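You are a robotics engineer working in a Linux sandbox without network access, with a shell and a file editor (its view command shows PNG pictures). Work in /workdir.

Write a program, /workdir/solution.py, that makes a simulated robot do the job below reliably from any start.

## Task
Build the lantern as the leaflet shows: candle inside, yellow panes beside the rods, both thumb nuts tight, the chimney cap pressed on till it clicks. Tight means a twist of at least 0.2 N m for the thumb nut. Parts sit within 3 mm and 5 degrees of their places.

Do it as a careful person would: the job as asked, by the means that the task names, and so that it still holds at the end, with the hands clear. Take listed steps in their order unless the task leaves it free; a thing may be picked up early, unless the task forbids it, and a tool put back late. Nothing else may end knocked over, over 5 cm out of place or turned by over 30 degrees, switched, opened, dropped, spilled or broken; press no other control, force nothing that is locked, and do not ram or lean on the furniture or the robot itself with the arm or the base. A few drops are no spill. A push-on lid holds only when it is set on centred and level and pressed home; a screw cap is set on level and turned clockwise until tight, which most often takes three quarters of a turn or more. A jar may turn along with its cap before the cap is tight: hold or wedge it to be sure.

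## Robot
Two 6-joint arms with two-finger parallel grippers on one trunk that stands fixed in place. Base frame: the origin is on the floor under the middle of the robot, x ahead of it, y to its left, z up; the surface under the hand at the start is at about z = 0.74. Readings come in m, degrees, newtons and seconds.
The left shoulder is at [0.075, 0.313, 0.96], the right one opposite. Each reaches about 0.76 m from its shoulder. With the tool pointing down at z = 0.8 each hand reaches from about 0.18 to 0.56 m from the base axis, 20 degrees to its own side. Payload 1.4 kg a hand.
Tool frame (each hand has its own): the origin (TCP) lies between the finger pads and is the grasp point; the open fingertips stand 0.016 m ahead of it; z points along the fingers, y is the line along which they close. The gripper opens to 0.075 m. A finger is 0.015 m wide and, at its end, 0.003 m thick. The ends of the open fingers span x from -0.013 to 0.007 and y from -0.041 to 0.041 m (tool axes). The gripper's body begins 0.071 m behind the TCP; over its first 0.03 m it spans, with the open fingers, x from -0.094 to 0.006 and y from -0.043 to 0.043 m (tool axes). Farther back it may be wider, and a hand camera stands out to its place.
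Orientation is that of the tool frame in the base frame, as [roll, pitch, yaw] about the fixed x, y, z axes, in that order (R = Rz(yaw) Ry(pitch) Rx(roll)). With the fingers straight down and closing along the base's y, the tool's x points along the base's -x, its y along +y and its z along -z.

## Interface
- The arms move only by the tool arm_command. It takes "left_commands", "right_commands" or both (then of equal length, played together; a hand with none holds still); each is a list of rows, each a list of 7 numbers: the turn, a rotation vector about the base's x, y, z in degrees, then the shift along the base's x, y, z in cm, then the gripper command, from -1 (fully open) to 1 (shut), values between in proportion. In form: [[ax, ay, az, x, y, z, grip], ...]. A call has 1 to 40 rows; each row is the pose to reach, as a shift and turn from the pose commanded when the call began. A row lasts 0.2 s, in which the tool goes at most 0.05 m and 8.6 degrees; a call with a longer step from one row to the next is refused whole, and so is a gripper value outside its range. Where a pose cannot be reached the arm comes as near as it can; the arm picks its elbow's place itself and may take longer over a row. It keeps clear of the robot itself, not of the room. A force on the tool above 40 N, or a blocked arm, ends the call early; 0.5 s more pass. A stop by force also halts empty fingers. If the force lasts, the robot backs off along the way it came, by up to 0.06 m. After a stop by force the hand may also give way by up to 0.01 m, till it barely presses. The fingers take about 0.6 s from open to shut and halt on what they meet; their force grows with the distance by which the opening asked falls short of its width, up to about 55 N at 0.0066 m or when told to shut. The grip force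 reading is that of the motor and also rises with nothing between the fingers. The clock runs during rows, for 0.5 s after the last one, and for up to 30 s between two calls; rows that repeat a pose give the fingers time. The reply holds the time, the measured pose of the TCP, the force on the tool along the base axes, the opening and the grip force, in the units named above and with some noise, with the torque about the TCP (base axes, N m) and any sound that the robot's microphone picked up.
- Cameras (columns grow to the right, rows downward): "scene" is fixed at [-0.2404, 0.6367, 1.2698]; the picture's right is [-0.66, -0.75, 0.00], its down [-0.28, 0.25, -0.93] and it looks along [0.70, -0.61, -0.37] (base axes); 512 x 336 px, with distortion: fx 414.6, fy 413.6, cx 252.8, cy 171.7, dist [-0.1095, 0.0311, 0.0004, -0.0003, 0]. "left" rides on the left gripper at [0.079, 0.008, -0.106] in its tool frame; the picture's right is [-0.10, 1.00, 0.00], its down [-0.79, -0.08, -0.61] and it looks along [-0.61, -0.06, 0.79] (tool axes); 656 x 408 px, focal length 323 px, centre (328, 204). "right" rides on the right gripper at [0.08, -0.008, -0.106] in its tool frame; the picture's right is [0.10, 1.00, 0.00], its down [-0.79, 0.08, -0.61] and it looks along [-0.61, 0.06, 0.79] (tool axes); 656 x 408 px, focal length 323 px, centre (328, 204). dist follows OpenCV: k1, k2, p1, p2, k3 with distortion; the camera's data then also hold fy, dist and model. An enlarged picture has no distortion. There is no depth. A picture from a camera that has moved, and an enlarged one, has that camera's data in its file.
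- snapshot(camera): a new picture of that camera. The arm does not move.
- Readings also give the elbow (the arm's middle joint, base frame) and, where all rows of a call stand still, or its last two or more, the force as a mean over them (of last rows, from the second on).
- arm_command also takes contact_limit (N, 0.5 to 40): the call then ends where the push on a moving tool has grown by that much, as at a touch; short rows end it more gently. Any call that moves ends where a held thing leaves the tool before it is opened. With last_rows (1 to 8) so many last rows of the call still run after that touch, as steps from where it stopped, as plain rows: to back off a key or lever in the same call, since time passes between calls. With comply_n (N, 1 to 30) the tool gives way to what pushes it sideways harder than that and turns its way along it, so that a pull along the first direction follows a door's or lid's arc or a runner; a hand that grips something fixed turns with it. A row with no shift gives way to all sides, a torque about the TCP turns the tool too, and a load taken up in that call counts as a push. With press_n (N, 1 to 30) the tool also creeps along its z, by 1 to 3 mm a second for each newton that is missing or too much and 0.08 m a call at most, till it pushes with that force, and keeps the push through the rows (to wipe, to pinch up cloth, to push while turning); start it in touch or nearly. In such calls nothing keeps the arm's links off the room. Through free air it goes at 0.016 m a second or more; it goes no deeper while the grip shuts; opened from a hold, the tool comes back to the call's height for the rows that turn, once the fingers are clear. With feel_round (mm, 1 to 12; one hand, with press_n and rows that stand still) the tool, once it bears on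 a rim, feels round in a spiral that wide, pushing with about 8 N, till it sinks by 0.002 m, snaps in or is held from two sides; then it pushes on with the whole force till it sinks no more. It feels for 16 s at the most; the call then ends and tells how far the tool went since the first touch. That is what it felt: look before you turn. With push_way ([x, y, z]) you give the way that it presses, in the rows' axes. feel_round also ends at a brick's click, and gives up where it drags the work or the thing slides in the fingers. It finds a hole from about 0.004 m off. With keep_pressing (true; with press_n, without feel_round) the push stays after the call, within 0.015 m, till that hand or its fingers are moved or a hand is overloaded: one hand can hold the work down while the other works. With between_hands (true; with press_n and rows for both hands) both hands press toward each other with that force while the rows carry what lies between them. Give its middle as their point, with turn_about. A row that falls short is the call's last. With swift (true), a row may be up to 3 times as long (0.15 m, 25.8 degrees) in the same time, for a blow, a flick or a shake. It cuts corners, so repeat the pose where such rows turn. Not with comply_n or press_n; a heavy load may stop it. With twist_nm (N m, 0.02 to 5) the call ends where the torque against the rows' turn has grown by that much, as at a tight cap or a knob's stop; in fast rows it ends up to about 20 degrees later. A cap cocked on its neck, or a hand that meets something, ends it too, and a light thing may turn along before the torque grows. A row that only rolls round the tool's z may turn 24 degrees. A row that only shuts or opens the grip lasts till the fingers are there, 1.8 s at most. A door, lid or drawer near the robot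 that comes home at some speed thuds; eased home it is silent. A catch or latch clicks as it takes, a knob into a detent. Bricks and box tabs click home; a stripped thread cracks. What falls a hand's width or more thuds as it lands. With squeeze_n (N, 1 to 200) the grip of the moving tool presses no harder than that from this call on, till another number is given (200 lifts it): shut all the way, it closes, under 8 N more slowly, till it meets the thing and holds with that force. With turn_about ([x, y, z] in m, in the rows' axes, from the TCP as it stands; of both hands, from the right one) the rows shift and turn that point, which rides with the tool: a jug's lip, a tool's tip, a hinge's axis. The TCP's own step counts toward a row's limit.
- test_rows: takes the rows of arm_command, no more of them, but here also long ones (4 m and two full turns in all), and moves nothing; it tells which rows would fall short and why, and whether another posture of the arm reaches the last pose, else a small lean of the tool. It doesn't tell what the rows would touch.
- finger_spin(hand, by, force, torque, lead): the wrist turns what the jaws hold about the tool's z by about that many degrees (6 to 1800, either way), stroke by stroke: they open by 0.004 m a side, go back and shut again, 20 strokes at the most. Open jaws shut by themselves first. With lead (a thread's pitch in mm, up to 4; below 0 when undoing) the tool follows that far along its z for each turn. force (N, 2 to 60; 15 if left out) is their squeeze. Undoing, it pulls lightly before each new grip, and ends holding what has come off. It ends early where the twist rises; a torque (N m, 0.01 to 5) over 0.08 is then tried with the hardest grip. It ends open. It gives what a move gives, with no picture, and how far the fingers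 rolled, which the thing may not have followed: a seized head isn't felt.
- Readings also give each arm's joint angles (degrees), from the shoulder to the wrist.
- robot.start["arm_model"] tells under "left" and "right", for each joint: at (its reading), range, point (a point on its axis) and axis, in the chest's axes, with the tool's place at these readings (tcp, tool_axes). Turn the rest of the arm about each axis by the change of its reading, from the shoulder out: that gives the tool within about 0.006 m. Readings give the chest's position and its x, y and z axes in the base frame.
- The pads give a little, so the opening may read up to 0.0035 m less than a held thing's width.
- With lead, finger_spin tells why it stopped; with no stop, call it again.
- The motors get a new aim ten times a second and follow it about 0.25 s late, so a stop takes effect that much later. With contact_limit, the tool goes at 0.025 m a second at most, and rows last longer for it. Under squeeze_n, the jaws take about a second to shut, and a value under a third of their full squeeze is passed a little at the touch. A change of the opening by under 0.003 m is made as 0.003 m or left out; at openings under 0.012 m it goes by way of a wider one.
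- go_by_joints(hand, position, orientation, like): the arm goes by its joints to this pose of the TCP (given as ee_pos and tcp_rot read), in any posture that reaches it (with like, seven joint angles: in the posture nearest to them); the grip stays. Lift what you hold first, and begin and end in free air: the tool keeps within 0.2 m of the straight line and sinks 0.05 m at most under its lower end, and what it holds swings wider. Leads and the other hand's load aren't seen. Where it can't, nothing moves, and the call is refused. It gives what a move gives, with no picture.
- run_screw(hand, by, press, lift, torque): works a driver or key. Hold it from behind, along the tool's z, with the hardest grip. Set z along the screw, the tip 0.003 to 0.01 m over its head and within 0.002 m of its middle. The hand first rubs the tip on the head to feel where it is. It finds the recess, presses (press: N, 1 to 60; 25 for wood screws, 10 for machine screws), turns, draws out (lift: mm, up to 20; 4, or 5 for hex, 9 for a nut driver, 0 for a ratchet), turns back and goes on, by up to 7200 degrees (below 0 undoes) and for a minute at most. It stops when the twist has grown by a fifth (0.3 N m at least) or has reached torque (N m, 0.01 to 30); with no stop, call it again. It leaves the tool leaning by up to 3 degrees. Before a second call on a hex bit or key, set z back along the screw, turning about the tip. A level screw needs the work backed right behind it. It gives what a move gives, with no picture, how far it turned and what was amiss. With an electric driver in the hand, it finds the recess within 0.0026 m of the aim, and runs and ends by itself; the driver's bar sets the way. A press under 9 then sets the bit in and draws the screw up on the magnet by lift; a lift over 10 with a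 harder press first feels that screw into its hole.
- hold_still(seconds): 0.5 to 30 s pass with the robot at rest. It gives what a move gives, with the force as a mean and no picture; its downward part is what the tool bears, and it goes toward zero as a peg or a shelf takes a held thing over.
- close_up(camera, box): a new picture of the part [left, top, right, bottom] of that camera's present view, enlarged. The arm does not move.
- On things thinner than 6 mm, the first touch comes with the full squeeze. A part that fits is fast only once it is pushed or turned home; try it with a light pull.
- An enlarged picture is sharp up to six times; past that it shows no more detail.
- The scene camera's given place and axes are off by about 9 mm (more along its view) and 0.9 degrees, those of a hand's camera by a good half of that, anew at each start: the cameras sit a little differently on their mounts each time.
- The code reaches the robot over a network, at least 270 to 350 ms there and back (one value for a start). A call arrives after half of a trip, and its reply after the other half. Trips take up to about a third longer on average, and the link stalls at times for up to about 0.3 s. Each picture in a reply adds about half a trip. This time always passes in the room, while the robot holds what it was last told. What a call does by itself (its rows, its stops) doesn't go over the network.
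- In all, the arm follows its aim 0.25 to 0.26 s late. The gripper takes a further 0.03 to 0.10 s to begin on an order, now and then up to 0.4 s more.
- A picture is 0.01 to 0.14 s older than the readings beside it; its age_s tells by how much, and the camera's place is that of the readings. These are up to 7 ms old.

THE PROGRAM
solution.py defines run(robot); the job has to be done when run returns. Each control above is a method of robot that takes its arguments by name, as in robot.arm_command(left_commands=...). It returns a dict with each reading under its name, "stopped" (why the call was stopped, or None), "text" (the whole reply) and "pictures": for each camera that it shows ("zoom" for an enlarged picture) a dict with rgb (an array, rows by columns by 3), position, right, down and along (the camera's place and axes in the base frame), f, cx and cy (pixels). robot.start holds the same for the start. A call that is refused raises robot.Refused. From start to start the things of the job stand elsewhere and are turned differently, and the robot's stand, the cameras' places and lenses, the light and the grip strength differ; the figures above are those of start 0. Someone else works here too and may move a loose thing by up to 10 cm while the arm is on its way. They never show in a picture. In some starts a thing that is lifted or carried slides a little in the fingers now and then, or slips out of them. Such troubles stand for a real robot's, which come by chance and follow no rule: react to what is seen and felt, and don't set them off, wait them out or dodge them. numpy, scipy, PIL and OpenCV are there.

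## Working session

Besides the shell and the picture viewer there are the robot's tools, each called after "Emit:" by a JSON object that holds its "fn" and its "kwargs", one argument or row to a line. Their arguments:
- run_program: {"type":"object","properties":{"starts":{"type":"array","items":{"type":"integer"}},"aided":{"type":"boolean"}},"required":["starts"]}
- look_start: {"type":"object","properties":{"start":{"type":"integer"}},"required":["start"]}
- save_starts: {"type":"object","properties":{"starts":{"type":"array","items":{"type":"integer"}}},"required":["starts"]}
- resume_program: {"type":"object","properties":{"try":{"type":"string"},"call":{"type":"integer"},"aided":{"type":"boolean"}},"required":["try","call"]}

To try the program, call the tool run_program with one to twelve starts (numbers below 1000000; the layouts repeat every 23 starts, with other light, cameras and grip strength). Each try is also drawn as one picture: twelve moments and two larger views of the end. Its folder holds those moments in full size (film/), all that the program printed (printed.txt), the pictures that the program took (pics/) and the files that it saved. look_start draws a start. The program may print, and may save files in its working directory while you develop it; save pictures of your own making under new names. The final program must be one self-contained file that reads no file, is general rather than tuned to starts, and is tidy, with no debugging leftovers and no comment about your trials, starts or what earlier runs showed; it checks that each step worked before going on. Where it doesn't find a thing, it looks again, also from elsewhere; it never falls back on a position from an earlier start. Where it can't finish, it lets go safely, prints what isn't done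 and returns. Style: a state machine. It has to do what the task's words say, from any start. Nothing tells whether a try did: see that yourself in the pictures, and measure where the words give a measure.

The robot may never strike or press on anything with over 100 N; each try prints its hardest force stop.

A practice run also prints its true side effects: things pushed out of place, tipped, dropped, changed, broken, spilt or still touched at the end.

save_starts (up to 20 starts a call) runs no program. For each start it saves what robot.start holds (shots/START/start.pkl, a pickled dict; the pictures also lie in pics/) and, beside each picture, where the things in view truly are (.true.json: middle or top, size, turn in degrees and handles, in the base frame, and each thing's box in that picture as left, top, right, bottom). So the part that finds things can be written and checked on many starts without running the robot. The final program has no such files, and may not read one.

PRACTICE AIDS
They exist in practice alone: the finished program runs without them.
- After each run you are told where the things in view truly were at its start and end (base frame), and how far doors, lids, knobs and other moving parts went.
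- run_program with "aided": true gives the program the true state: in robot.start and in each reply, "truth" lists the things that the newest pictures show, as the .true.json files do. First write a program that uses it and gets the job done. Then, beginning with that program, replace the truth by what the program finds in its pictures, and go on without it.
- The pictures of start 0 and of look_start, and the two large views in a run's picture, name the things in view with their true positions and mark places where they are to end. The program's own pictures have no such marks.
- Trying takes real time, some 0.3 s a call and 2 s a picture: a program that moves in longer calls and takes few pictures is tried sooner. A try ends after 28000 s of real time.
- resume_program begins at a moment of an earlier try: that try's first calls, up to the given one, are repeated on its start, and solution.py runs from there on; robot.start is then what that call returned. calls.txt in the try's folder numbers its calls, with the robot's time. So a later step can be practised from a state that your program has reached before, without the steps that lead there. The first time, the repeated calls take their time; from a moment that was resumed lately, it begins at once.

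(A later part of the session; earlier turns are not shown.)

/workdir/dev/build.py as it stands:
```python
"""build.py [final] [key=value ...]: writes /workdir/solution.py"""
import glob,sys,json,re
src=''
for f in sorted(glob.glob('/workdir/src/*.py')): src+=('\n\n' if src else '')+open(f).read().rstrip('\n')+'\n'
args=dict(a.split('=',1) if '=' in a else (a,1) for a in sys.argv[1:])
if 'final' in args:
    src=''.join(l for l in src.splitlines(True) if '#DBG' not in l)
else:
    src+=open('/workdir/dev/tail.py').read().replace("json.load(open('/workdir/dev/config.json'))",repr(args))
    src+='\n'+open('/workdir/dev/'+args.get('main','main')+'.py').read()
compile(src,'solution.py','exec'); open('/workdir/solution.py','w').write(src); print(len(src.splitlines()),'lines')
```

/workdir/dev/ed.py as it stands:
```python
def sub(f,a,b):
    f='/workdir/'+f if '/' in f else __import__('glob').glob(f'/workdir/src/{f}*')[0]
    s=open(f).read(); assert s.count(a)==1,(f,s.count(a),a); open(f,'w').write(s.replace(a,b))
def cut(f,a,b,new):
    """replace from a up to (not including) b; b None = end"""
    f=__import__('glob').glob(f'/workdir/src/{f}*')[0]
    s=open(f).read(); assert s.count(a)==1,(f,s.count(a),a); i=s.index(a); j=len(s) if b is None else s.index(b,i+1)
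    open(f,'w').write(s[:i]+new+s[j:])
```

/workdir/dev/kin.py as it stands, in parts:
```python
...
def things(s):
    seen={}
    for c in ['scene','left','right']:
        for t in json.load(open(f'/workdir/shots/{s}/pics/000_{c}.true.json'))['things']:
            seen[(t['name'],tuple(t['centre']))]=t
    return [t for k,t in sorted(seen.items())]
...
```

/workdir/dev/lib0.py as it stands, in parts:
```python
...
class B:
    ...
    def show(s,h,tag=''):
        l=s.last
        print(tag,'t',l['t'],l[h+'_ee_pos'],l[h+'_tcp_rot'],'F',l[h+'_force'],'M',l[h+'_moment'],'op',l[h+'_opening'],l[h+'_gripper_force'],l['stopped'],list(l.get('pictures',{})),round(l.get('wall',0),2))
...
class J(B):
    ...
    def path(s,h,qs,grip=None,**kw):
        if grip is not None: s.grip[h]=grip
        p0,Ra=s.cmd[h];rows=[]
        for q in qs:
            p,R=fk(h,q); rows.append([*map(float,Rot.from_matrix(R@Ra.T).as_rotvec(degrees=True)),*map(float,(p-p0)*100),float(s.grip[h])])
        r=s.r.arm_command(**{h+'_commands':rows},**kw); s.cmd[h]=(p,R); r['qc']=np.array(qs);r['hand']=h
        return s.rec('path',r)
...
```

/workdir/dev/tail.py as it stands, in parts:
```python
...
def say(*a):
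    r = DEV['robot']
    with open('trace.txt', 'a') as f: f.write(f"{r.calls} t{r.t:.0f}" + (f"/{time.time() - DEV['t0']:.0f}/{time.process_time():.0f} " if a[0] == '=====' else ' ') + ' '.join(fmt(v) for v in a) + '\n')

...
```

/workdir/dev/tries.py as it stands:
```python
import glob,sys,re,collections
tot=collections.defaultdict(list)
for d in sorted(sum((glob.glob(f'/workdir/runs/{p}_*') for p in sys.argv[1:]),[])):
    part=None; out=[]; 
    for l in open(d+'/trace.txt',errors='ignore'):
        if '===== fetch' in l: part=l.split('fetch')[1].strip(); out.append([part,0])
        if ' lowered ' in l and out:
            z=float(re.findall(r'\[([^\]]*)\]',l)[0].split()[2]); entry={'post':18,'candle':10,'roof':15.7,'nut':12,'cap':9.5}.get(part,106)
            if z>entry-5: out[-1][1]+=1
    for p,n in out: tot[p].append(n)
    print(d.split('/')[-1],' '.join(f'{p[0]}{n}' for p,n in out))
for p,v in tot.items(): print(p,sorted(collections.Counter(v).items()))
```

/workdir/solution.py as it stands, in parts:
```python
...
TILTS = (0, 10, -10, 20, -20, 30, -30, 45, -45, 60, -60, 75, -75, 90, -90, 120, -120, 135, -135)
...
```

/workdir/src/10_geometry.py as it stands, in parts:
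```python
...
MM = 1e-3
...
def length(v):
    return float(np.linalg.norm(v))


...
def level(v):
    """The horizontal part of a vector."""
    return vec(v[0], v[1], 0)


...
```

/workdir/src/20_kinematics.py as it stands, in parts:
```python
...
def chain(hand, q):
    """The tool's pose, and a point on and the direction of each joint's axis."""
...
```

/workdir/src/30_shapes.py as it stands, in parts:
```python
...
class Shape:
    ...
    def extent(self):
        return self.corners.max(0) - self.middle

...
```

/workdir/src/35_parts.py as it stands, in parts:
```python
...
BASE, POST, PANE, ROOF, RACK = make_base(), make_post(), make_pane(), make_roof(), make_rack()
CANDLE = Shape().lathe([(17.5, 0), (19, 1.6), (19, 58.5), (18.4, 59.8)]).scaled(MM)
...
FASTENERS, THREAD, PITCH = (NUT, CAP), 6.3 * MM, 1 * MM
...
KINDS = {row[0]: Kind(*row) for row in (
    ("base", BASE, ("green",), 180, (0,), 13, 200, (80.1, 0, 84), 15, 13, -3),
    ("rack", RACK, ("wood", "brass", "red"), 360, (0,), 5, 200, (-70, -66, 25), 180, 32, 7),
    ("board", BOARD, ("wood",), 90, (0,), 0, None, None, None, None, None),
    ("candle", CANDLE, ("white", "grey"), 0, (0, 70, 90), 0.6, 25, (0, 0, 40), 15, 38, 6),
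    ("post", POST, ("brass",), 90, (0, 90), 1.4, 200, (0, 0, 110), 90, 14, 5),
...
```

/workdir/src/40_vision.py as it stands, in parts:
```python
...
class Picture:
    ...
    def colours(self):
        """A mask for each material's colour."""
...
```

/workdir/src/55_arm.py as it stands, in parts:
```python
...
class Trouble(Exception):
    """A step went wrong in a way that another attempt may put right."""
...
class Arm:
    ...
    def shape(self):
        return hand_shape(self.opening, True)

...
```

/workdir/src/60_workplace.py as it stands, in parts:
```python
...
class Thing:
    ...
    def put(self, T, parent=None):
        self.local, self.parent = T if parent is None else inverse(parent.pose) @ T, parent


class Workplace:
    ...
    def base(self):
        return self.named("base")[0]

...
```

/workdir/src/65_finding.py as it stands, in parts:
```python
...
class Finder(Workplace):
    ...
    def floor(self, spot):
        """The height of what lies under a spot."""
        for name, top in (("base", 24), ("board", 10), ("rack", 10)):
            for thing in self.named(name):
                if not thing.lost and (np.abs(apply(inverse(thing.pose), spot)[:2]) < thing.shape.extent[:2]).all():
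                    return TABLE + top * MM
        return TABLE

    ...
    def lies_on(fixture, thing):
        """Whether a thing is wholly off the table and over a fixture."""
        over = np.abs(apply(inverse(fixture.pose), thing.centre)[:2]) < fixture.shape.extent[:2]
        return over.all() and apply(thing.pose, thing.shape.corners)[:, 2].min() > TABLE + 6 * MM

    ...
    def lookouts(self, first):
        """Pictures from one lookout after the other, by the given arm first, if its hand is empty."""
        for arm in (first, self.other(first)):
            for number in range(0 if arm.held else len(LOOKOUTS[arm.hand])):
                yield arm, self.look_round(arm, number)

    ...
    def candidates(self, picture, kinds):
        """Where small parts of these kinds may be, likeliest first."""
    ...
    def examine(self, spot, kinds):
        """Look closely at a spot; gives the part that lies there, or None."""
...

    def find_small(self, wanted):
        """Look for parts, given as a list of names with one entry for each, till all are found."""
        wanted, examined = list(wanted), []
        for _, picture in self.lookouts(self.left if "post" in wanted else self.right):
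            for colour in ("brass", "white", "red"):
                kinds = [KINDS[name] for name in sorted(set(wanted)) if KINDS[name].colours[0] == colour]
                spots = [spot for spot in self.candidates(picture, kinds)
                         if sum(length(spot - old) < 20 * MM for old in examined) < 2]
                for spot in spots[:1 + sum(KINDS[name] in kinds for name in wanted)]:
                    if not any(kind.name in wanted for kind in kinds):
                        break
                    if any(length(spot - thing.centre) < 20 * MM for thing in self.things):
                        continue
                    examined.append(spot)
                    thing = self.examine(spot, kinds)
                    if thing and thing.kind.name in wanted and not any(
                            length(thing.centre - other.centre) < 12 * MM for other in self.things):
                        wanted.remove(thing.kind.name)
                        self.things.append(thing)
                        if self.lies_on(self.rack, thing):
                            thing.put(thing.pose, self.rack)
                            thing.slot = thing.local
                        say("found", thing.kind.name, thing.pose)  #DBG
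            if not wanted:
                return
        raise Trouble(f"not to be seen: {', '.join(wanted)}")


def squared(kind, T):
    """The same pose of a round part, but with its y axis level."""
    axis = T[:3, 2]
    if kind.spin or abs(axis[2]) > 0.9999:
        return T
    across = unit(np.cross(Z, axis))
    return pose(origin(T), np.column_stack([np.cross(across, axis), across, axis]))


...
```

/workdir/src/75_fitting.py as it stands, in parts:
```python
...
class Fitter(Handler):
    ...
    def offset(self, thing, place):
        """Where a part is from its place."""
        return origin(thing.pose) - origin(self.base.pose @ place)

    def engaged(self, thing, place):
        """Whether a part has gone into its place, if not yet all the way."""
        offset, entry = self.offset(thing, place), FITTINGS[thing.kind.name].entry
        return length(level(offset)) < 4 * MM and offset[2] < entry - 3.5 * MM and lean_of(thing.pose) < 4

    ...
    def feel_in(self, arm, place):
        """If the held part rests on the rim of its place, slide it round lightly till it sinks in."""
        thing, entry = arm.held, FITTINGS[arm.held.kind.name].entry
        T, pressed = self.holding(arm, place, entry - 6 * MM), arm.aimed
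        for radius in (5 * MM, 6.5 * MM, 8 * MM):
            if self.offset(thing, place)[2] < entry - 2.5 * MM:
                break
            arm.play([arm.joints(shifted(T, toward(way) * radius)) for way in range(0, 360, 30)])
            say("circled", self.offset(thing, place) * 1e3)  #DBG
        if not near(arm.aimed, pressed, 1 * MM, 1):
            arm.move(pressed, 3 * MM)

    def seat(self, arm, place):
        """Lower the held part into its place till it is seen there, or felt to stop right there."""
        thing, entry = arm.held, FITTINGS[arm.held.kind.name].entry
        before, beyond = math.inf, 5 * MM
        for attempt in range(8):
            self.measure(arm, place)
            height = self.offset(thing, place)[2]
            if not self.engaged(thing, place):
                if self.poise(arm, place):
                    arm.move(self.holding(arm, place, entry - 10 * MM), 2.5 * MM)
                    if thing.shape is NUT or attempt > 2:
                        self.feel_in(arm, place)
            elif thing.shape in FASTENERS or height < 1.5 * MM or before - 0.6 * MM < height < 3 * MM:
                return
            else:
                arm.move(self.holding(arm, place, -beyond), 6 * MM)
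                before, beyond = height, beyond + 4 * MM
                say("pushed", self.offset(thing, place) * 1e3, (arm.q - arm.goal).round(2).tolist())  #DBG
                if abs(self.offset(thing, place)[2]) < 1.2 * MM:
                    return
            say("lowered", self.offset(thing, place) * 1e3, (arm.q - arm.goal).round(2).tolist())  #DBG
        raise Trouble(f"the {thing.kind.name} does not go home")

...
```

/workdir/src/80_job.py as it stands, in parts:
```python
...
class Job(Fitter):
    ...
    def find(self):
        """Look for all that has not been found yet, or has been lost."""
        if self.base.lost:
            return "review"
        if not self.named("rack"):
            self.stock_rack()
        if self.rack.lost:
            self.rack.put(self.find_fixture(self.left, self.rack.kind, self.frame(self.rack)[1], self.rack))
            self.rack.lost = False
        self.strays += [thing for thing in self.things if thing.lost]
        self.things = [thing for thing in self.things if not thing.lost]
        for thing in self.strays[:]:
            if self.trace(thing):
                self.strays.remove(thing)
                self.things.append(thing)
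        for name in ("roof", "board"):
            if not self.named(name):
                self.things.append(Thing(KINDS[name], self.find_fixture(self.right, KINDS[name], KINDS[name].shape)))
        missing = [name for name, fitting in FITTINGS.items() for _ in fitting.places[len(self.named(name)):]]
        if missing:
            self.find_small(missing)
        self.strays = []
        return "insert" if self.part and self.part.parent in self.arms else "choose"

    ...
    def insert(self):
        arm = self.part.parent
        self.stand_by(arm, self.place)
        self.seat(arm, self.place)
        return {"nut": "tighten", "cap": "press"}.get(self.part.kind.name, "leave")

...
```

```bash
cd /workdir; grep -a -n "" runs/046_start221/trace.txt | sed -n '/fetch red pane/,$p' | grep -a -v "anchor" | head -80 | cut -c1-190; python3 dev/tries.py 046
```

```text
182:222 t484/629/39 ===== fetch red pane
183:224 t493 refresh rack share 0.87 n 484 [[441.3 219.  739.5] yaw 5.3 lean 0.4] [-0.32 -0.89 -0.48 -0.44 -0.21  0.02]
184:225 t498 at grasp [ 0.58 -0.54 -0.05  0.05  0.09 -0.03]
185:227 t502 shut 0.0026 [ 0.52 -0.34 -0.13  0.05  0.09 -0.03]
186:228 t504/651/40 ===== insert 
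189:232 t510 observe red pane share 0.94 n 271 [[334.3 -24.7 882.6] yaw 77.0 lean 0.8] [ 3.77 -1.6   0.3  -0.39 -0.58  0.17]  
190:233 t514 poised [ 0.6908  1.6471 -1.587 ]
191:234 t517 poised [-0.9071  0.2538 -1.3015]
192:235 t520 poised [ 0.3241  0.0776 -0.747 ]
193:236 t522 lowered [  3.6012  -5.974  104.1621] [-0.01, -0.76, -0.42, -0.54, -0.31, -0.04]
196:238 t522 observe red pane share 0.92 n 271 [[335.3 -35.5 867.8] yaw 76.9 lean 1.4] [-0.35 -0.22 -0.21 -0.1  -0.57  0.17]  
197:240 t533 poised [-0.2705  0.9643 -1.2351]
198:241 t536 poised [-0.4954 -0.1416  0.6378]
199:242 t538 lowered [  2.3638  -5.1354 103.5515] [-0.05, -0.74, -0.35, -0.39, -0.3, 0.08]
202:244 t538 observe red pane share 0.92 n 273 [[333.3 -32.8 867.3] yaw 76.6 lean 1.1] [ 0.86  0.42 -0.38  0.09 -0.09 -0.06]  
203:246 t549 poised [-0.4077  0.7745  1.267 ]
204:247 t552 poised [ 0.3947 -0.6064  0.6872]
205:248 t555 poised [-0.2328 -0.3627 -0.8365]
206:249 t557 lowered [  3.363   -5.0337 102.7986] [-0.03, -0.43, -0.67, -0.25, -0.16, 0.03]
209:251 t557 observe red pane share 0.94 n 271 [[334.5 -34.4 866.8] yaw 76.6 lean 1.4] [-0.71 -0.1  -0.02 -0.06  0.22 -0.05]  
210:253 t567 poised [0.5374 0.0935 1.057 ]
211:254 t569 lowered [  3.5721  -4.7329 103.1088] [-0.03, -0.45, -0.73, -0.16, -0.09, -0.02]
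214:256 t569 observe red pane share 0.94 n 216 [[334.5 -32.9 866.6] yaw 75.8 lean 1.4] [ 0.52  0.42 -0.35 -0.17  0.17 -0.8 ]  
215:258 t580 poised [ 0.4004 -0.163  -0.7686]
216:259 t582 lowered [  5.3729  -4.8401 102.5386] [0.16, -0.53, -0.44, -0.59, -0.18, -0.28]
219:261 t582 observe red pane share 0.93 n 212 [[335.4 -34.5 866.2] yaw 76.5 lean 1.8] [-0.72  0.54 -0.24  0.    0.45 -0.08]  
220:263 t593 poised [ 0.6786  1.0365 -0.3854]
221:264 t596 poised [-0.8164 -0.1932  0.6746]
222:265 t599 poised [ 0.1749 -0.3422 -0.2846]
223:266 t601 lowered [  3.573   -5.2116 102.5562] [0.01, -0.57, -0.4, -0.54, -0.21, 0.08]
226:268 t601 observe red pane share 0.91 n 278 [[335.9 -34.4 866.9] yaw 77.6 lean 1.1] [-0.22 -1.12  0.45  0.07 -0.22  0.83]  
227:270 t611 poised [ 0.153  -0.1677  0.4662]
228:271 t613 lowered [  2.8154  -5.1062 103.119 ] [-0.11, -0.51, -0.64, -0.21, -0.12, 0.05]
231:273 t613 observe red pane share 0.93 n 225 [[334.  -33.6 866.9] yaw 76.5 lean 1.2] [-0.3   0.51  0.1   0.04  0.09 -0.27]  
232:275 t624 poised [ 0.1824  0.5646 -0.8121]
233:276 t626 lowered [  2.5744  -6.0529 103.3408] [-0.08, -0.66, -0.4, -0.5, -0.36, 0.03]
234:276 t626 TROUBLE insert the red pane does not go home
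235:276 t626/917/72 ===== recover 
236:277 t628/921/72 ===== find 
237:277 t628/921/72 ===== insert 
240:280 t629 observe red pane share 0.92 n 279 [[331.7 -28.9 884.8] yaw 77.0 lean 0.5] [ 0.59 -0.31  0.15  0.07  0.39  0.27]  
241:281 t633 poised [-0.4226  0.1712  0.3632]
242:282 t636 lowered [  2.9322  -7.5382 103.2279] [-0.03, 0.05, -1.47, 0.11, -0.6, 0.07]
245:284 t636 observe red pane share 0.93 n 269 [[334.2 -36.  866.7] yaw 76.7 lean 1.4] [ 0.17  0.11 -0.43  0.08  0.15  0.05]  
246:286 t646 poised [-0.2024  0.4945 -2.5526]
247:287 t648 lowered [  3.8806  -4.272  103.3611] [0.08, -0.3, -1.03, 0.11, -0.14, 0.03]
250:289 t648 observe red pane share 0.91 n 219 [[334.2 -33.8 867.5] yaw 75.9 lean 1.6] [-0.88  0.66  0.34 -0.15  0.61 -1.01]  
251:291 t659 poised [ 0.0303 -0.3895  2.296 ]
252:292 t661 lowered [  4.1704  -6.4394 103.8376] [-0.06, -0.4, -0.94, -0.28, -0.17, 0.04]
255:294 t661 observe red pane share 0.94 n 222 [[335.9 -36.1 868.1] yaw 77.5 lean 1.2] [-0.73 -0.43  0.41  0.15 -0.26  0.66]  
256:296 t671 poised [ 1.4339 -0.7023  0.4054]
257:297 t674 poised [-0.7771  0.8491 -1.4465]
258:298 t678 poised [-1.026   0.3139 -0.5005]
259:300 t683 circled [  3.3247  -5.6083 104.4454]
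260:301 t686 circled [  4.7606  -7.0341 104.6458]
261:302 t689 circled [  4.5239  -1.9187 102.3032]
262:303 t691 lowered [ 1.4293 -0.669  99.3268] [-0.07, -0.32, -0.23, 0.08, 0.25, -0.03]
265:305 t691 observe red pane share 0.92 n 217 [[332.8 -29.2 864.2] yaw 76.8 lean 0.7] [ 0.05 -0.03  1.2  -0.16  0.54 -0.01]  
266:306 t697 pushed [0.0006 1.8872 0.1891] [0.15, -0.71, -0.12, 0.86, 0.04, -0.1]
267:306 t697/1079/86 ===== leave 
270:311 t702 observe red pane share 0.98 n 115 [[331.5 -28.9 762.6] yaw 76.9 lean 0.1] [ 0.    0.2  -1.42 -0.06  0.   -0.01]  
271:311 t702/1090/87 ===== choose 
272:311 t702/1090/87 ===== fetch red pane
273:313 t709 refresh rack share 0.83 n 620 [[441.5 217.8 739.1] yaw 5.2 lean 0.6] [ 0.11 -1.21 -0.39 -0.21 -0.13 -0.08]
274:314 t714 at grasp [-1.13  0.38 -2.97 -0.25 -0.13 -0.01]
275:316 t716 shut 0.0026 [-0.46  0.17  0.1  -0.15 -0.13 -0.01]
276:317 t718/1108/87 ===== insert 
279:321 t725 observe red pane share 0.92 n 246 [[234.3  -4.7 883.8] yaw 76.5 lean 0.8] [ 0.86 -1.01  1.66 -0.32 -0.59 -0.26]  
280:322 t730 poised [-1.1601  0.3582 -2.1148]
281:323 t733 poised [ 0.2134  0.138  -0.358 ]
282:324 t735 lowered [ 0.6787 -0.3143 97.3767] [0.12, 0.02, -0.33, 0.23, -0.05, 0.1]
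285:326 t735 observe red pane share 0.93 n 220 [[233.9  -6.8 862.3] yaw 76.8 lean 0.2] [-0.5   0.47  0.89 -0.   -0.09 -0.18]  
286:327 t741 pushed [-0.3193 -1.4802  1.845 ] [-0.25, -0.41, -1.16, 1.61, 0.12, -0.12]
287:327 t741 lowered [-0.3193 -1.4802  1.845 ] [-0.25, -0.41, -1.16, 1.61, 0.12, -0.12]
290:329 t741 observe red pane share 0.90 n 13 [[234.5  -6.3 761.8] yaw 76.7 lean 0.1] [-0.   -0.21 -3.95  0.06  0.   -0.02]  
291:329 t741/1157/89 ===== leave 
294:334 t748 observe red pane share 1.00 n 114 [[234.1  -6.1 763.2] yaw 76.7 lean 0.1] [-0.    0.17 -0.81 -0.05  0.01 -0.03]  
295:334 t748/1169/90 ===== choose 
296:334 t748/1169/90 ===== fetch yellow pane
297:336 t756 refresh rack share 0.86 n 622 [[441.6 218.3 739.1] yaw 5.1 lean 0.5] [ 0.21  0.54 -0.02  0.1  -0.04 -0.12]
046_start214 c0 p0 p1 p0 p0 r0 r0 y0 y0 r2 n2 n0 c1
046_start221 c0 c0 p0 p0 p0 p1 r11 r0 y0 y0 r0 n0 n0 c0
046_start225 c0 p0 p0 p0 p0 r0 r0 y0 y0 r0 n0 n0 c0 c0
046_start226 c0 p1 p0 p1 p1 r0 r0 y0 y0 r0 n0 n0 c1
046_start227 c0 p0 p0 p0 p0 r0 r0 y0 y0 r0 n0 n0 c0
046_start229 c0 p0 p0 p0 p0 r0 r0 y0 y0 r2 n0 n0 n0 c0
candle [(0, 7)]
post [(0, 19), (1, 5)]
red pane [(0, 11), (11, 1)]
yellow pane [(0, 12)]
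roof [(0, 4), (2, 2)]
nut [(0, 12), (2, 1)]
cap [(0, 5), (1, 2)]
```

```bash
cd /workdir; python3 - <<'EOF'
import sys; sys.path.insert(0,'/workdir/dev')
from ed import *
sub('75','''            if self.offset(thing, place)[2] < entry - 2.5 * MM:
''','''            if self.engaged(thing, place) or self.offset(thing, place)[2] < entry - 5 * MM:
''')
sub('75','attempt > 2:','attempt > 1:')
cut('65','    def find_small(self, wanted):','\n\ndef squared','''    def suspects(self, wanted, strays):
        """Spots where the wanted parts may lie, each with the kinds to expect there: first where
        lost parts were last, then what the lookouts show."""
        for thing in strays:
            if thing.shape in (CANDLE, *FASTENERS):
                yield level(thing.centre) + Z * (self.floor(thing.centre) + thing.shape.extent[2]), [thing.kind]
        named = []
        for _, picture in self.lookouts(self.left if "post" in wanted else self.right):
            for colour in ("brass", "white", "red"):
                kinds = [KINDS[name] for name in sorted(set(wanted)) if KINDS[name].colours[0] == colour]
                spots = [spot for spot in self.candidates(picture, kinds)
                         if sum(length(spot - old) < 20 * MM for old in named) < 2]
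                for spot in spots[:1 + sum(KINDS[name] in kinds for name in wanted)]:
                    named.append(spot)
                    yield spot, kinds

    def taken(self, spot, reach):
        """Whether a known thing has its middle within reach of a spot."""
        return any(length(spot - thing.centre) < reach for thing in self.things)

    def find_small(self, wanted, strays):
        """Look for parts, given as a list of names with one entry for each, till all are found."""
        wanted = list(wanted)
        for spot, kinds in self.suspects(wanted, strays):
            if self.taken(spot, 20 * MM) or not any(kind.name in wanted for kind in kinds):
                continue
            thing = self.examine(spot, kinds)
            if thing and thing.kind.name in wanted and not self.taken(thing.centre, 12 * MM):
                wanted.remove(thing.kind.name)
                self.things.append(thing)
                if self.lies_on(self.rack, thing):
                    thing.put(thing.pose, self.rack)
                    thing.slot = thing.local
                say("found", thing.kind.name, thing.pose)  #DBG
            if not wanted:
                return
        raise Trouble(f"not to be seen: {', '.join(wanted)}")
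''')
sub('80','self.find_small(missing)','self.find_small(missing, self.strays)')
EOF
python3 dev/build.py; grep -n "def level" -A3 src/10_geometry.py; cat tmp/layouts.txt | head -40
```

```text
2607 lines
20:def level(v):
21-    """The horizontal part of a vector."""
22-    return vec(v[0], v[1], 0)
23-
--- 0 [0.2365, 0.4901, 0.9651] [0.3169, -0.1086, 0.9654] [0.0001, 0.0, 0.9598] [-0.2404  0.6367  1.2698]
   chimney cap [0.479, -0.353, 0.757] [0.034, 0.034, 0.024] 7.0 22
   lantern base [0.486, 0.076, 0.813] [0.188, 0.134, 0.146] -106.0 0
   lantern roof [0.603, -0.239, 0.781] [0.188, 0.134, 0.062] -95.0 0
   pillar candle [0.371, -0.104, 0.77] [0.038, 0.038, 0.06] -67.0 0
   square parts board [0.568, -0.236, 0.745] [0.22, 0.22, 0.01] -95.0 0
   teal t-shirt [0.503, 0.589, 0.772] None None None
   thumb nut [0.39, -0.193, 0.747] [0.026, 0.026, 0.015] 150.0 0
   thumb nut [0.491, -0.257, 0.757] [0.026, 0.026, 0.015] 85.0 0
   gro [0.453, 0.258] -90.0 gro [0.499, 0.258] -90.0 gro [0.545, 0.258] -90.0 gro [0.591, 0.258] -90.0 red [0.543, 0.364] -90.0 red [0.589, 0.364] -90.0 yel [0.454, 0.364] -90.0 yel [0.5, 0.364] -90.0
--- 1 [0.238, 0.4917, 0.9645] [0.3208, -0.0901, 0.9648] [-0.0001, -0.0001, 0.9599] [ 0.2016 -0.8988  1.1265]
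   chimney cap [0.446, -0.32, 0.758] [0.034, 0.034, 0.024] 8.0 25
   lantern base [0.475, 0.079, 0.813] [0.188, 0.134, 0.146] -76.0 0
   lantern roof [0.632, -0.312, 0.781] [0.188, 0.134, 0.062] -157.0 0
   pillar candle [0.4, -0.108, 0.77] [0.038, 0.038, 0.06] -123.0 0
   square parts board [0.565, -0.227, 0.745] [0.22, 0.22, 0.01] -88.0 0
   teal t-shirt [0.503, 0.589, 0.772] None None None
   thumb nut [0.491, -0.256, 0.757] [0.026, 0.026, 0.015] 92.0 0
   thumb nut [0.503, -0.176, 0.757] [0.026, 0.026, 0.015] 30.0 0
   gro [0.441, 0.264] -98.0 gro [0.486, 0.258] -98.0 gro [0.532, 0.251] -98.0 gro [0.577, 0.245] -98.0 red [0.545, 0.356] -98.0 red [0.591, 0.35] -98.0 yel [0.457, 0.369] -98.0 yel [0.503, 0.363] -98.0
--- 2 [0.2599, 0.4632, 0.9908] [0.3051, -0.138, 1.0121] [-0.0001, 0.0, 0.9601] [ 0.1141 -0.8396  1.1901]
   chimney cap [0.494, -0.414, 0.752] [0.034, 0.034, 0.024] 11.0 0
   lantern base [0.494, 0.018, 0.813] [0.188, 0.134, 0.146] -111.0 0
   lantern roof [0.646, -0.326, 0.781] [0.188, 0.134, 0.062] 176.0 0
   pillar candle [0.415, -0.225, 0.77] [0.038, 0.038, 0.06] 141.0 0
   square parts board [0.56, -0.26, 0.745] [0.22, 0.22, 0.01] -90.0 0
   teal t-shirt [0.503, 0.539, 0.772] None None None
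   thumb nut [0.485, -0.287, 0.757] [0.026, 0.026, 0.015] 90.0 0
   thumb nut [0.501, -0.243, 0.757] [0.026, 0.026, 0.015] 38.0 0
   gro [0.466, 0.182] -81.0 gro [0.512, 0.189] -81.0 gro [0.557, 0.197] -81.0 gro [0.603, 0.204] -81.0 red [0.539, 0.301] -81.0 red [0.584, 0.308] -81.0 yel [0.451, 0.287] -81.0 yel [0.497, 0.294] -81.0
--- 3 [0.2479, 0.4861, 0.9999] [0.3091, -0.1192, 0.9655] [-0.0, -0.0001, 0.96] [0.2474 0.9036 1.2772]
   chimney cap [0.489, -0.341, 0.752] [0.034, 0.034, 0.024] -132.0 0
   lantern base [0.466, 0.041, 0.813] [0.188, 0.134, 0.146] -108.0 0
   lantern roof [0.644, -0.244, 0.781] [0.188, 0.134, 0.062] 98.0 0
   pillar candle [0.524, -0.171, 0.78] [0.038, 0.038, 0.06] 169.0 0
   square parts board [0.55, -0.202, 0.745] [0.22, 0.22, 0.01] -88.0 0
   teal t-shirt [0.503, 0.589, 0.772] None None None
   thumb nut [0.419, -0.193, 0.747] [0.026, 0.026, 0.015] 139.0 0
   thumb nut [0.476, -0.232, 0.757] [0.026, 0.026, 0.015] 92.0 0
   gro [0.482, 0.251] -91.0 gro [0.528, 0.251] -91.0 gro [0.574, 0.25] -91.0 gro [0.62, 0.25] -91.0 red [0.573, 0.356] -91.0 red [0.619, 0.356] -91.0 yel [0.484, 0.357] -91.0 yel [0.53, 0.356] -91.0
```

```bash
cd /workdir; python3 - <<'EOF'
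import sys; sys.path.insert(0,'/workdir/dev')
from ed import *
sub('65','''            if thing.shape in (CANDLE, *FASTENERS):
''','''            if thing.shape in (CANDLE, *FASTENERS) and length(level(thing.centre - self.base.centre)) > BASE.radius:
''')
EOF
python3 dev/build.py
```

```text
2607 lines
```

Emit:
{"fn": "run_program", "kwargs": {
  "starts": [237,242,251,243]
}}

```text
start 237: the program ran to its end; ended at 1474 s after 636 calls; force stops 0; side effects: none; picture: runs/047_start237/film.png
truly, at the start (base frame, m): lantern base middle [0.485, 0.052, 0.813], turned -76.0 degrees; grooved post middle [0.617, 0.247, 0.812], turned -86.0 degrees; grooved post middle [0.571, 0.244, 0.812], turned -86.0 degrees; grooved post middle [0.525, 0.241, 0.812], turned -86.0 degrees; grooved post middle [0.479, 0.238, 0.812], turned -86.0 degrees; red glass pane middle [0.608, 0.353, 0.802], turned -86.0 degrees; red glass pane middle [0.562, 0.35, 0.802], turned -86.0 degrees; yellow glass pane middle [0.519, 0.347, 0.802], turned -86.0 degrees; yellow glass pane middle [0.474, 0.344, 0.802], turned -86.0 degrees; pillar candle middle [0.584, -0.063, 0.759], turned 3.0 degrees; lantern roof middle [0.638, -0.214, 0.781], turned 4.0 degrees; thumb nut middle [0.411, -0.189, 0.747], turned 102.0 degrees; thumb nut middle [0.48, -0.237, 0.757], turned 89.0 degrees; chimney cap middle [0.457, -0.327, 0.759], turned -173.0 degrees; teal t-shirt middle [0.503, 0.589, 0.772], its own corners (two of the hem, then the upper outer ends) [[0.424, 0.585, 0.741], [0.496, 0.593, 0.741], [0.552, 0.491, 0.741], [0.448, 0.666, 0.741]], the middle of its top edge [0.587, 0.567, 0.745], 20% lying open; square parts board middle [0.555, -0.212, 0.745],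 turned -91.0 degrees
truly, at the end (base frame, m): lantern base middle [0.279, -0.016, 0.813], turned -81.0 degrees; grooved post middle [0.222, 0.025, 0.808], turned -171.0 degrees; grooved post middle [0.32, 0.041, 0.808], turned -170.0 degrees; grooved post middle [0.237, -0.073, 0.808], turned -171.0 degrees; grooved post middle [0.336, -0.057, 0.808], turned -171.0 degrees; red glass pane middle [0.229, -0.024, 0.816], turned 100.0 degrees; red glass pane middle [0.329, -0.008, 0.816], turned 99.0 degrees; yellow glass pane middle [0.271, 0.033, 0.816], turned -171.0 degrees; yellow glass pane middle [0.286, -0.066, 0.816], turned -171.0 degrees; pillar candle middle [0.278, -0.017, 0.794], turned 55.0 degrees; lantern roof middle [0.279, -0.015, 0.901], turned 99.0 degrees; thumb nut middle [0.266, 0.063, 0.882], turned -160.0 degrees; thumb nut middle [0.292, -0.095, 0.882], turned 82.0 degrees; chimney cap middle [0.279, -0.015, 0.936], turned -42.0 degrees; pane stand middle [0.546, 0.305, 0.757], turned -86.0 degrees; striped cloth middle [0.477, -0.515, 0.761], its own corners [[0.583, -0.501, 0.753], [0.55, -0.593, 0.741], [0.47, -0.563, 0.769], [0.415, -0.419, 0.741]], 26% lying open

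start 242: the program ran to its end; ended at 1584 s after 759 calls; force stops 0; side effects: none; picture: runs/047_start242/film.png
truly, at the start (base frame, m): lantern base middle [0.491, 0.025, 0.813], turned -77.0 degrees; grooved post middle [0.582, 0.187, 0.812], turned -93.0 degrees; grooved post middle [0.536, 0.189, 0.812], turned -93.0 degrees; grooved post middle [0.49, 0.191, 0.812], turned -93.0 degrees; grooved post middle [0.444, 0.193, 0.812], turned -93.0 degrees; red glass pane middle [0.585, 0.293, 0.802], turned -93.0 degrees; red glass pane middle [0.539, 0.295, 0.802], turned -93.0 degrees; yellow glass pane middle [0.496, 0.297, 0.802], turned -93.0 degrees; yellow glass pane middle [0.451, 0.299, 0.802], turned -93.0 degrees; pillar candle middle [0.478, -0.107, 0.759], turned -180.0 degrees; lantern roof middle [0.607, -0.308, 0.781], turned 80.0 degrees; thumb nut middle [0.438, -0.242, 0.752], turned -88.0 degrees; thumb nut middle [0.485, -0.287, 0.757], turned 90.0 degrees; chimney cap middle [0.45, -0.394, 0.752], turned 44.0 degrees; striped cloth middle [0.477, -0.565, 0.761], its own corners [[0.583, -0.551, 0.753], [0.55, -0.643, 0.741], [0.472, -0.616, 0.788], [0.414, -0.469, 0.741]], 25% lying open; teal t-shirt middle [0.503, 0.539, 0.772], its own corners (two of the hem, then the upper outer ends) [[0.424, 0.535, 0.741], [0.496, 0.543, 0.741], [0.552, 0.441, 0.741], [0.448, 0.616, 0.741]], the middle of its top edge [0.587, 0.517, 0.745], 20% lying open
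truly, at the end (base frame, m): lantern base middle [0.295, -0.015, 0.813], turned -81.0 degrees; grooved post middle [0.237, 0.026, 0.808], turned -171.0 degrees; grooved post middle [0.336, 0.042, 0.808], turned -171.0 degrees; grooved post middle [0.253, -0.072, 0.808], turned -171.0 degrees; grooved post middle [0.352, -0.057, 0.808], turned -172.0 degrees; red glass pane middle [0.245, -0.023, 0.816], turned 99.0 degrees; red glass pane middle [0.344, -0.007, 0.816], turned 100.0 degrees; yellow glass pane middle [0.287, 0.034, 0.816], turned -171.0 degrees; yellow glass pane middle [0.302, -0.065, 0.816], turned -171.0 degrees; pillar candle middle [0.294, -0.015, 0.794], turned -109.0 degrees; lantern roof middle [0.295, -0.015, 0.901], turned 99.0 degrees; thumb nut middle [0.307, -0.094, 0.882], turned 31.0 degrees; thumb nut middle [0.282, 0.064, 0.882], turned 23.0 degrees; chimney cap middle [0.45, -0.394, 0.752], turned 44.0 degrees; pane stand middle [0.518, 0.256, 0.757], turned -93.0 degrees; square parts board middle [0.56, -0.26, 0.745], turned -90.0 degrees

start 251: the program ran to its end; ended at 1626 s after 749 calls; force stops 0; side effects: none; picture: runs/047_start251/film.png
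truly, at the start (base frame, m): lantern base middle [0.507, -0.042, 0.813], turned -92.0 degrees; grooved post middle [0.593, 0.136, 0.812], turned -95.0 degrees; grooved post middle [0.547, 0.141, 0.812], turned -95.0 degrees; grooved post middle [0.501, 0.145, 0.812], turned -95.0 degrees; grooved post middle [0.456, 0.149, 0.812], turned -95.0 degrees; red glass pane middle [0.601, 0.242, 0.802], turned -95.0 degrees; red glass pane middle [0.555, 0.246, 0.802], turned -95.0 degrees; yellow glass pane middle [0.513, 0.25, 0.802], turned -95.0 degrees; yellow glass pane middle [0.467, 0.254, 0.802], turned -95.0 degrees; pillar candle middle [0.454, -0.162, 0.769], turned -14.0 degrees; lantern roof middle [0.64, -0.3, 0.781], turned 5.0 degrees; thumb nut middle [0.442, -0.278, 0.752], turned 0.0 degrees; thumb nut middle [0.485, -0.337, 0.757], turned 90.0 degrees; chimney cap middle [0.484, -0.436, 0.757], turned 40.0 degrees; teal t-shirt middle [0.503, 0.489, 0.772], its own corners (two of the hem, then the upper outer ends) [[0.424, 0.485, 0.741], [0.496, 0.493, 0.741], [0.552, 0.391, 0.741], [0.448, 0.566, 0.741]], the middle of its top edge [0.587, 0.466, 0.745], 20% lying open; square parts board middle [0.56, -0.31, 0.745], turned -90.0 degrees
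truly, at the end (base frame, m): lantern base middle [0.277, -0.019, 0.813], turned -96.0 degrees; grooved post middle [0.232, 0.036, 0.808], turned 174.0 degrees; grooved post middle [0.332, 0.026, 0.808], turned -95.0 degrees; grooved post middle [0.222, -0.063, 0.808], turned 174.0 degrees; grooved post middle [0.322, -0.073, 0.808], turned 174.0 degrees; red glass pane middle [0.228, -0.014, 0.816], turned 84.0 degrees; red glass pane middle [0.327, -0.024, 0.816], turned 84.0 degrees; yellow glass pane middle [0.282, 0.031, 0.816], turned -5.0 degrees; yellow glass pane middle [0.272, -0.068, 0.816], turned -6.0 degrees; pillar candle middle [0.276, -0.019, 0.794], turned 13.0 degrees; lantern roof middle [0.277, -0.02, 0.901], turned 85.0 degrees; thumb nut middle [0.269, -0.098, 0.882], turned -1.0 degrees; thumb nut middle [0.285, 0.061, 0.882], turned 47.0 degrees; chimney cap middle [0.277, -0.02, 0.936], turned -171.0 degrees; pane stand middle [0.532, 0.208, 0.757], turned -95.0 degrees; teal t-shirt middle [0.503, 0.489, 0.772], its own corners (two of the hem, then the upper outer ends) [[0.424, 0.485, 0.741], [0.496, 0.493, 0.741], [0.552, 0.391, 0.741], [0.448, 0.566, 0.741]], the middle of its top edge [0.587, 0.466, 0.745], 20% lying open

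start 243: the program ran to its end; ended at 1392 s after 604 calls; force stops 0; side effects: none; picture: runs/047_start243/film.png
truly, at the start (base frame, m): lantern base middle [0.468, -0.033, 0.813], turned -92.0 degrees; grooved post middle [0.607, 0.132, 0.812], turned -98.0 degrees; grooved post middle [0.561, 0.138, 0.812], turned -98.0 degrees; grooved post middle [0.516, 0.144, 0.812], turned -98.0 degrees; grooved post middle [0.47, 0.151, 0.812], turned -98.0 degrees; red glass pane middle [0.62, 0.237, 0.802], turned -98.0 degrees; red glass pane middle [0.574, 0.243, 0.802], turned -98.0 degrees; yellow glass pane middle [0.532, 0.249, 0.802], turned -98.0 degrees; yellow glass pane middle [0.486, 0.255, 0.802], turned -98.0 degrees; pillar candle middle [0.504, -0.177, 0.77], turned 95.0 degrees; lantern roof middle [0.628, -0.333, 0.781], turned -73.0 degrees; thumb nut middle [0.441, -0.283, 0.749], turned -89.0 degrees; thumb nut middle [0.485, -0.337, 0.757], turned 90.0 degrees; chimney cap middle [0.467, -0.403, 0.762], turned 92.0 degrees; square parts board middle [0.56, -0.31, 0.745], turned -90.0 degrees; teal t-shirt middle [0.503, 0.489, 0.772], its own corners (two of the hem, then the upper outer ends) [[0.424, 0.485, 0.741], [0.496, 0.493, 0.741], [0.552, 0.391, 0.741], [0.448, 0.566, 0.741]], the middle of its top edge [0.587, 0.466, 0.745], 20% lying open
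truly, at the end (base frame, m): lantern base middle [0.278, -0.017, 0.813], turned -91.0 degrees; grooved post middle [0.229, 0.034, 0.808], turned 179.0 degrees; grooved post middle [0.329, 0.032, 0.808], turned -91.0 degrees; grooved post middle [0.227, -0.066, 0.808], turned 179.0 degrees; grooved post middle [0.327, -0.068, 0.808], turned 179.0 degrees; red glass pane middle [0.228, -0.016, 0.816], turned 89.0 degrees; red glass pane middle [0.328, -0.019, 0.816], turned 89.0 degrees; yellow glass pane middle [0.279, 0.032, 0.816], turned 179.0 degrees; yellow glass pane middle [0.277, -0.067, 0.816], turned 179.0 degrees; pillar candle middle [0.277, -0.017, 0.794], turned 124.0 degrees; lantern roof middle [0.279, -0.016, 0.901], turned -91.0 degrees; thumb nut middle [0.276, -0.097, 0.882], turned -58.0 degrees; thumb nut middle [0.28, 0.063, 0.882], turned -153.0 degrees; chimney cap middle [0.279, -0.016, 0.936], turned 104.0 degrees; teal t-shirt middle [0.503, 0.489, 0.772], its own corners (two of the hem, then the upper outer ends) [[0.424, 0.485, 0.741], [0.496, 0.493, 0.741], [0.552, 0.391, 0.741], [0.448, 0.566, 0.741]], the middle of its top edge [0.587, 0.466, 0.745], 20% lying open; square parts board middle [0.56, -0.31, 0.745], turned -90.0 degrees
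```

```bash
cd /workdir; for r in runs/047_*; do echo == $r; grep -a TROUBLE $r/trace.txt | cut -c1-200; done; tail -60 runs/047_start242/trace.txt | cut -c1-220; python3 dev/tries.py 047
```

```text
== runs/047_start237
== runs/047_start242
475 t1062 TROUBLE regrip stopped in row 6 (right hand): the held thing left the tool; the commanded pose is now the measured one
488 t1087 TROUBLE regrip no way to take the nut
492 t1096 TROUBLE regrip no way to take the nut
496 t1103 TROUBLE regrip no way to take the nut
500 t1112 TROUBLE regrip no way to take the nut
504 t1120 TROUBLE regrip no way to take the nut
624 t1339 TROUBLE tighten the nut does not get tight
743 t1549 TROUBLE tighten the nut does not get tight
== runs/047_start243
== runs/047_start251
198 t418 TROUBLE insert stopped in row 5 (left hand): the held thing left the tool; the commanded pose is now the measured one
250 t525 TROUBLE fetch stopped in row 6 (left hand): the held thing left the tool; the commanded pose is now the measured one
677 t1440 step 28 0.08 0.0246 [[301.9 -95.2 896.5] yaw -101.3 lean 179.5] [0.09, 0.01, -0.2, 0.26, -0.45, 0.44] []
678 t1442 step 49 0.06 0.0246 [[301.7 -94.6 896.6] yaw -122.2 lean 179.2] [0.34, -0.03, -0.2, 0.16, -0.78, 0.26] []
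679 t1443 step 70 0.12 0.0246 [[302.  -95.2 896.1] yaw -143.5 lean 179.5] [0.09, 0.12, -0.32, 0.27, -0.53, 0.21] []
680 t1444 step 91 0.05 0.0246 [[302.1 -94.8 896.7] yaw -164.1 lean 179.2] [0.3, 0.34, -0.78, 0.7, -0.79, 0.43] []
681 t1446 step 112 0.08 0.0246 [[302.1 -94.8 896.4] yaw 174.6 lean 179.1] [0.3, 0.03, -0.36, 0.21, -0.86, 0.16] []
682 t1447 step 133 0.04 0.0246 [[302.2 -95.2 896.6] yaw 153.9 lean 179.1] [0.26, 0.22, -0.69, 0.57, -0.88, 0.44] []
683 t1449 step 154 0.04 0.0246 [[302.4 -95.4 896.2] yaw 133.0 lean 179.4] [0.03, 0.4, -0.79, 0.6, -0.53, 0.8] []
688 t1459 step 7 0.04 0.0229 [[301.3 -95.  895.7] yaw -80.4 lean 179.8] [0.01, -0.03, 0.02, 0.07, -0.16, 0.38] []
689 t1460 step 28 0.05 0.0229 [[301.8 -94.9 896. ] yaw -101.2 lean 179.7] [0.06, -0.15, 0.11, -0.12, -0.27, 0.58] []
690 t1462 step 49 0.04 0.0229 [[302.1 -95.3 896.1] yaw -122.2 lean 179.6] [0.03, 0.01, -0.14, 0.12, -0.38, 0.57] []
691 t1463 step 70 0.1 0.0229 [[302.2 -94.5 896. ] yaw -143.0 lean 179.4] [0.23, -0.01, -0.15, -0.05, -0.54, 0.57] []
692 t1465 step 91 0.07 0.0229 [[302.9 -95.2 896.3] yaw -164.3 lean 179.3] [0.13, 0.34, -0.69, 0.48, -0.73, 0.4] []
693 t1466 step 112 0.1 0.0229 [[302.3 -94.9 896.2] yaw 174.6 lean 179.2] [0.23, 0.01, -0.29, 0.1, -0.78, 0.23] []
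694 t1468 step 133 0.13 0.0229 [[302.4 -96.1 896.2] yaw 153.5 lean 179.3] [0.02, 0.24, -0.59, 0.57, -0.7, 0.29] []
695 t1469 step 154 0.06 0.0229 [[301.6 -95.1 896.2] yaw 132.8 lean 179.5] [0.08, 0.27, -0.6, 0.56, -0.42, 0.55] []
700 t1479 step 7 0.14 0.0244 [[301.5 -95.2 895.5] yaw -80.5 lean 179.3] [0.15, -0.41, 0.61, -0.61, -0.56, 0.21] []
701 t1480 step 28 0.08 0.0244 [[301.  -95.1 895.6] yaw -101.3 lean 179.2] [0.35, -0.22, 0.36, -0.25, -0.81, 0.16] []
702 t1482 step 49 0.1 0.0244 [[301.5 -95.9 895.7] yaw -122.4 lean 179.2] [0.13, -0.44, 0.57, -0.47, -0.68, 0.27] []
703 t1483 step 70 0.09 0.0244 [[301.3 -95.1 895.6] yaw -143.2 lean 179.6] [0.17, 0.05, -0.1, 0.13, -0.44, 0.43] []
704 t1485 step 91 0.1 0.0244 [[302.2 -95.3 895.7] yaw -164.5 lean 179.4] [0.12, 0.11, -0.24, 0.12, -0.65, 0.2] []
705 t1486 step 112 0.05 0.0244 [[302.1 -95.6 895.6] yaw 174.4 lean 179.6] [-0.04, 0.11, -0.22, 0.14, -0.39, 0.3] []
706 t1488 step 133 0.02 0.0244 [[301.9 -95.5 895.4] yaw 153.7 lean 179.5] [0.03, 0.26, -0.39, 0.3, -0.44, 0.48] []
707 t1489 step 154 0.09 0.0244 [[301.7 -94.7 895.3] yaw 132.9 lean 179.3] [0.18, 0.67, -0.9, 0.75, -0.5, 0.57] []
712 t1499 step 7 0.1 0.0246 [[301.6 -95.1 895.2] yaw -80.6 lean 179.4] [0.12, -0.28, 0.49, -0.53, -0.5, 0.14] []
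713 t1500 step 28 0.05 0.0246 [[301.9 -95.3 895.3] yaw -101.3 lean 179.5] [0.08, -0.05, 0.17, -0.19, -0.47, 0.45] []
714 t1502 step 49 0.06 0.0246 [[301.7 -95.2 895.6] yaw -122.3 lean 179.1] [0.28, -0.16, 0.23, -0.26, -0.84, 0.22] []
715 t1503 step 70 0.08 0.0246 [[302.  -95.5 895.4] yaw -143.4 lean 179.1] [0.25, -0.07, 0.09, -0.15, -0.92, 0.15] []
716 t1504 step 91 0.07 0.0246 [[302.3 -95.  895.3] yaw -164.1 lean 179.1] [0.31, 0.37, -0.5, 0.32, -0.92, 0.42] []
717 t1506 step 112 0 0.0246 [[302.7 -95.  895.4] yaw 174.7 lean 179.1] [0.2, 0.7, -1.0, 0.77, -0.81, 0.28] []
718 t1507 step 133 0.09 0.0246 [[302.3 -95.2 895.4] yaw 153.6 lean 179.1] [0.24, 0.14, -0.32, 0.14, -0.89, 0.16] []
719 t1509 step 154 0.08 0.0246 [[302.4 -96.1 895.4] yaw 132.5 lean 179.3] [-0.01, 0.24, -0.41, 0.31, -0.7, 0.33] []
724 t1519 step 7 0.12 0.0232 [[301.5 -94.9 895.2] yaw -80.3 lean 179.4] [0.13, -0.47, 0.73, -0.77, -0.4, 0.44] []
725 t1520 step 28 0.09 0.0232 [[301.  -95.1 895. ] yaw -101.2 lean 179.4] [0.23, -0.41, 0.7, -0.65, -0.5, 0.4] []
726 t1522 step 49 0.11 0.0232 [[301.6 -94.8 895.3] yaw -122.1 lean 179.3] [0.24, -0.32, 0.46, -0.55, -0.56, 0.47] []
727 t1523 step 70 0.13 0.0232 [[302.1 -95.3 895.2] yaw -143.5 lean 179.2] [0.16, -0.1, 0.17, -0.29, -0.72, 0.14] []
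728 t1525 step 91 0.05 0.0232 [[302.5 -95.1 895. ] yaw -164.1 lean 179.6] [0.07, 0.38, -0.44, 0.2, -0.43, 0.66] []
729 t1526 step 112 0.06 0.0232 [[302.4 -95.4 895.1] yaw 174.5 lean 179.5] [0.01, 0.28, -0.34, 0.15, -0.47, 0.36] []
730 t1527 step 133 0.08 0.0232 [[302.2 -95.2 895. ] yaw 153.8 lean 179.3] [0.17, 0.23, -0.3, 0.07, -0.68, 0.42] []
731 t1529 step 154 0.06 0.0232 [[302.  -96.  895.1] yaw 132.4 lean 179.4] [-0.01, 0.13, -0.18, 0.12, -0.57, 0.23] []
736 t1539 step 7 0.07 0.0244 [[301.2 -95.  895.8] yaw -80.4 lean 179.4] [0.24, -0.0, 0.04, 0.06, -0.59, 0.22] []
737 t1540 step 28 0.09 0.0244 [[301.5 -95.5 895.8] yaw -101.3 lean 179.4] [0.14, -0.23, 0.3, -0.21, -0.54, 0.39] []
738 t1542 step 49 0.08 0.0244 [[301.4 -95.1 896. ] yaw -122.3 lean 179.4] [0.18, -0.22, 0.2, -0.17, -0.53, 0.32] []
739 t1543 step 70 0.13 0.0244 [[302.2 -95.2 896.1] yaw -143.3 lean 179.4] [0.1, -0.12, -0.02, -0.08, -0.54, 0.4] []
740 t1544 step 91 0.07 0.0244 [[302.3 -94.8 895.8] yaw -164.2 lean 179.2] [0.29, 0.24, -0.46, 0.27, -0.85, 0.34] []
741 t1546 step 112 0.04 0.0244 [[302.1 -95.  895.7] yaw 174.5 lean 179.5] [0.1, 0.36, -0.6, 0.46, -0.49, 0.27] []
742 t1547 step 133 0.09 0.0244 [[301.6 -94.5 895.8] yaw 153.7 lean 179.4] [0.26, 0.18, -0.39, 0.27, -0.59, 0.24] []
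743 t1549 step 154 0.04 0.0244 [[302.2 -95.6 895.7] yaw 132.6 lean 179.3] [0.07, 0.44, -0.74, 0.66, -0.65, 0.36] []
743 t1549 TROUBLE tighten the nut does not get tight
743 t1549/2196/91 ===== recover 
746 t1553/2202/91 ===== find 
746 t1553/2202/91 ===== review 
749 t1561 anchor share 0.96 n 1011 [[288.1 -15.3 739.7] yaw -80.9 lean 0.1] [-0.15 -0.11 -0.32  0.03  0.14 -0.12] 
751 t1566 anchor share 0.93 n 980 [[287.8 -14.9 740.1] yaw -80.7 lean 0.2] [-1.04 -0.13  0.12 -0.02 -0.18  0.2 ] 
752 t1566 anchor share 0.94 n 422 [[288.1 -15.3 740.4] yaw -80.9 lean 0.1] [ 0.01 -0.14  0.38  0.07 -0.04 -0.  ] 
753 t1566 anchor share 0.93 n 410 [[287.9 -15.  740.7] yaw -80.8 lean 0.1] [-0.25 -0.16  0.72  0.01 -0.08  0.07] 
753 t1566 observe roof share 0.96 n 1210 [[289.  -15.1 869.8] yaw 99.4 lean 0.2] [-0.08  0.06 -0.47  0.21 -0.04 -0.04]  
753 t1566/2217/94 ===== find 
757 t1574 seen_at nut share 0.96 n 151 [[300.7 -94.4 869.9] yaw -80.8 lean 0.5] [ 0.12 -0.09 -4.13 -0.12 -0.51 -0.  ] 0.891
757 t1574/2225/95 ===== choose 
759 t1584 END
047_start237 c0 p1 p0 p0 p0 r0 r0 y0 y0 r0 n1 n0 c0
047_start242 c0 p0 p0 p0 p0 r0 r0 y0 y0 r0 n0 n0 n0
047_start243 c1 p0 p0 p0 p0 r0 r0 y0 y0 r0 n0 n0 c1
047_start251 c0 p1 p0 p0 p0 p2 r0 r0 r0 y0 y0 r1 n0 n0 c2
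candle [(0, 3), (1, 1)]
post [(0, 14), (1, 2), (2, 1)]
red pane [(0, 9)]
yellow pane [(0, 8)]
roof [(0, 3), (1, 1)]
nut [(0, 8), (1, 1)]
cap [(0, 1), (1, 1), (2, 1)]
```

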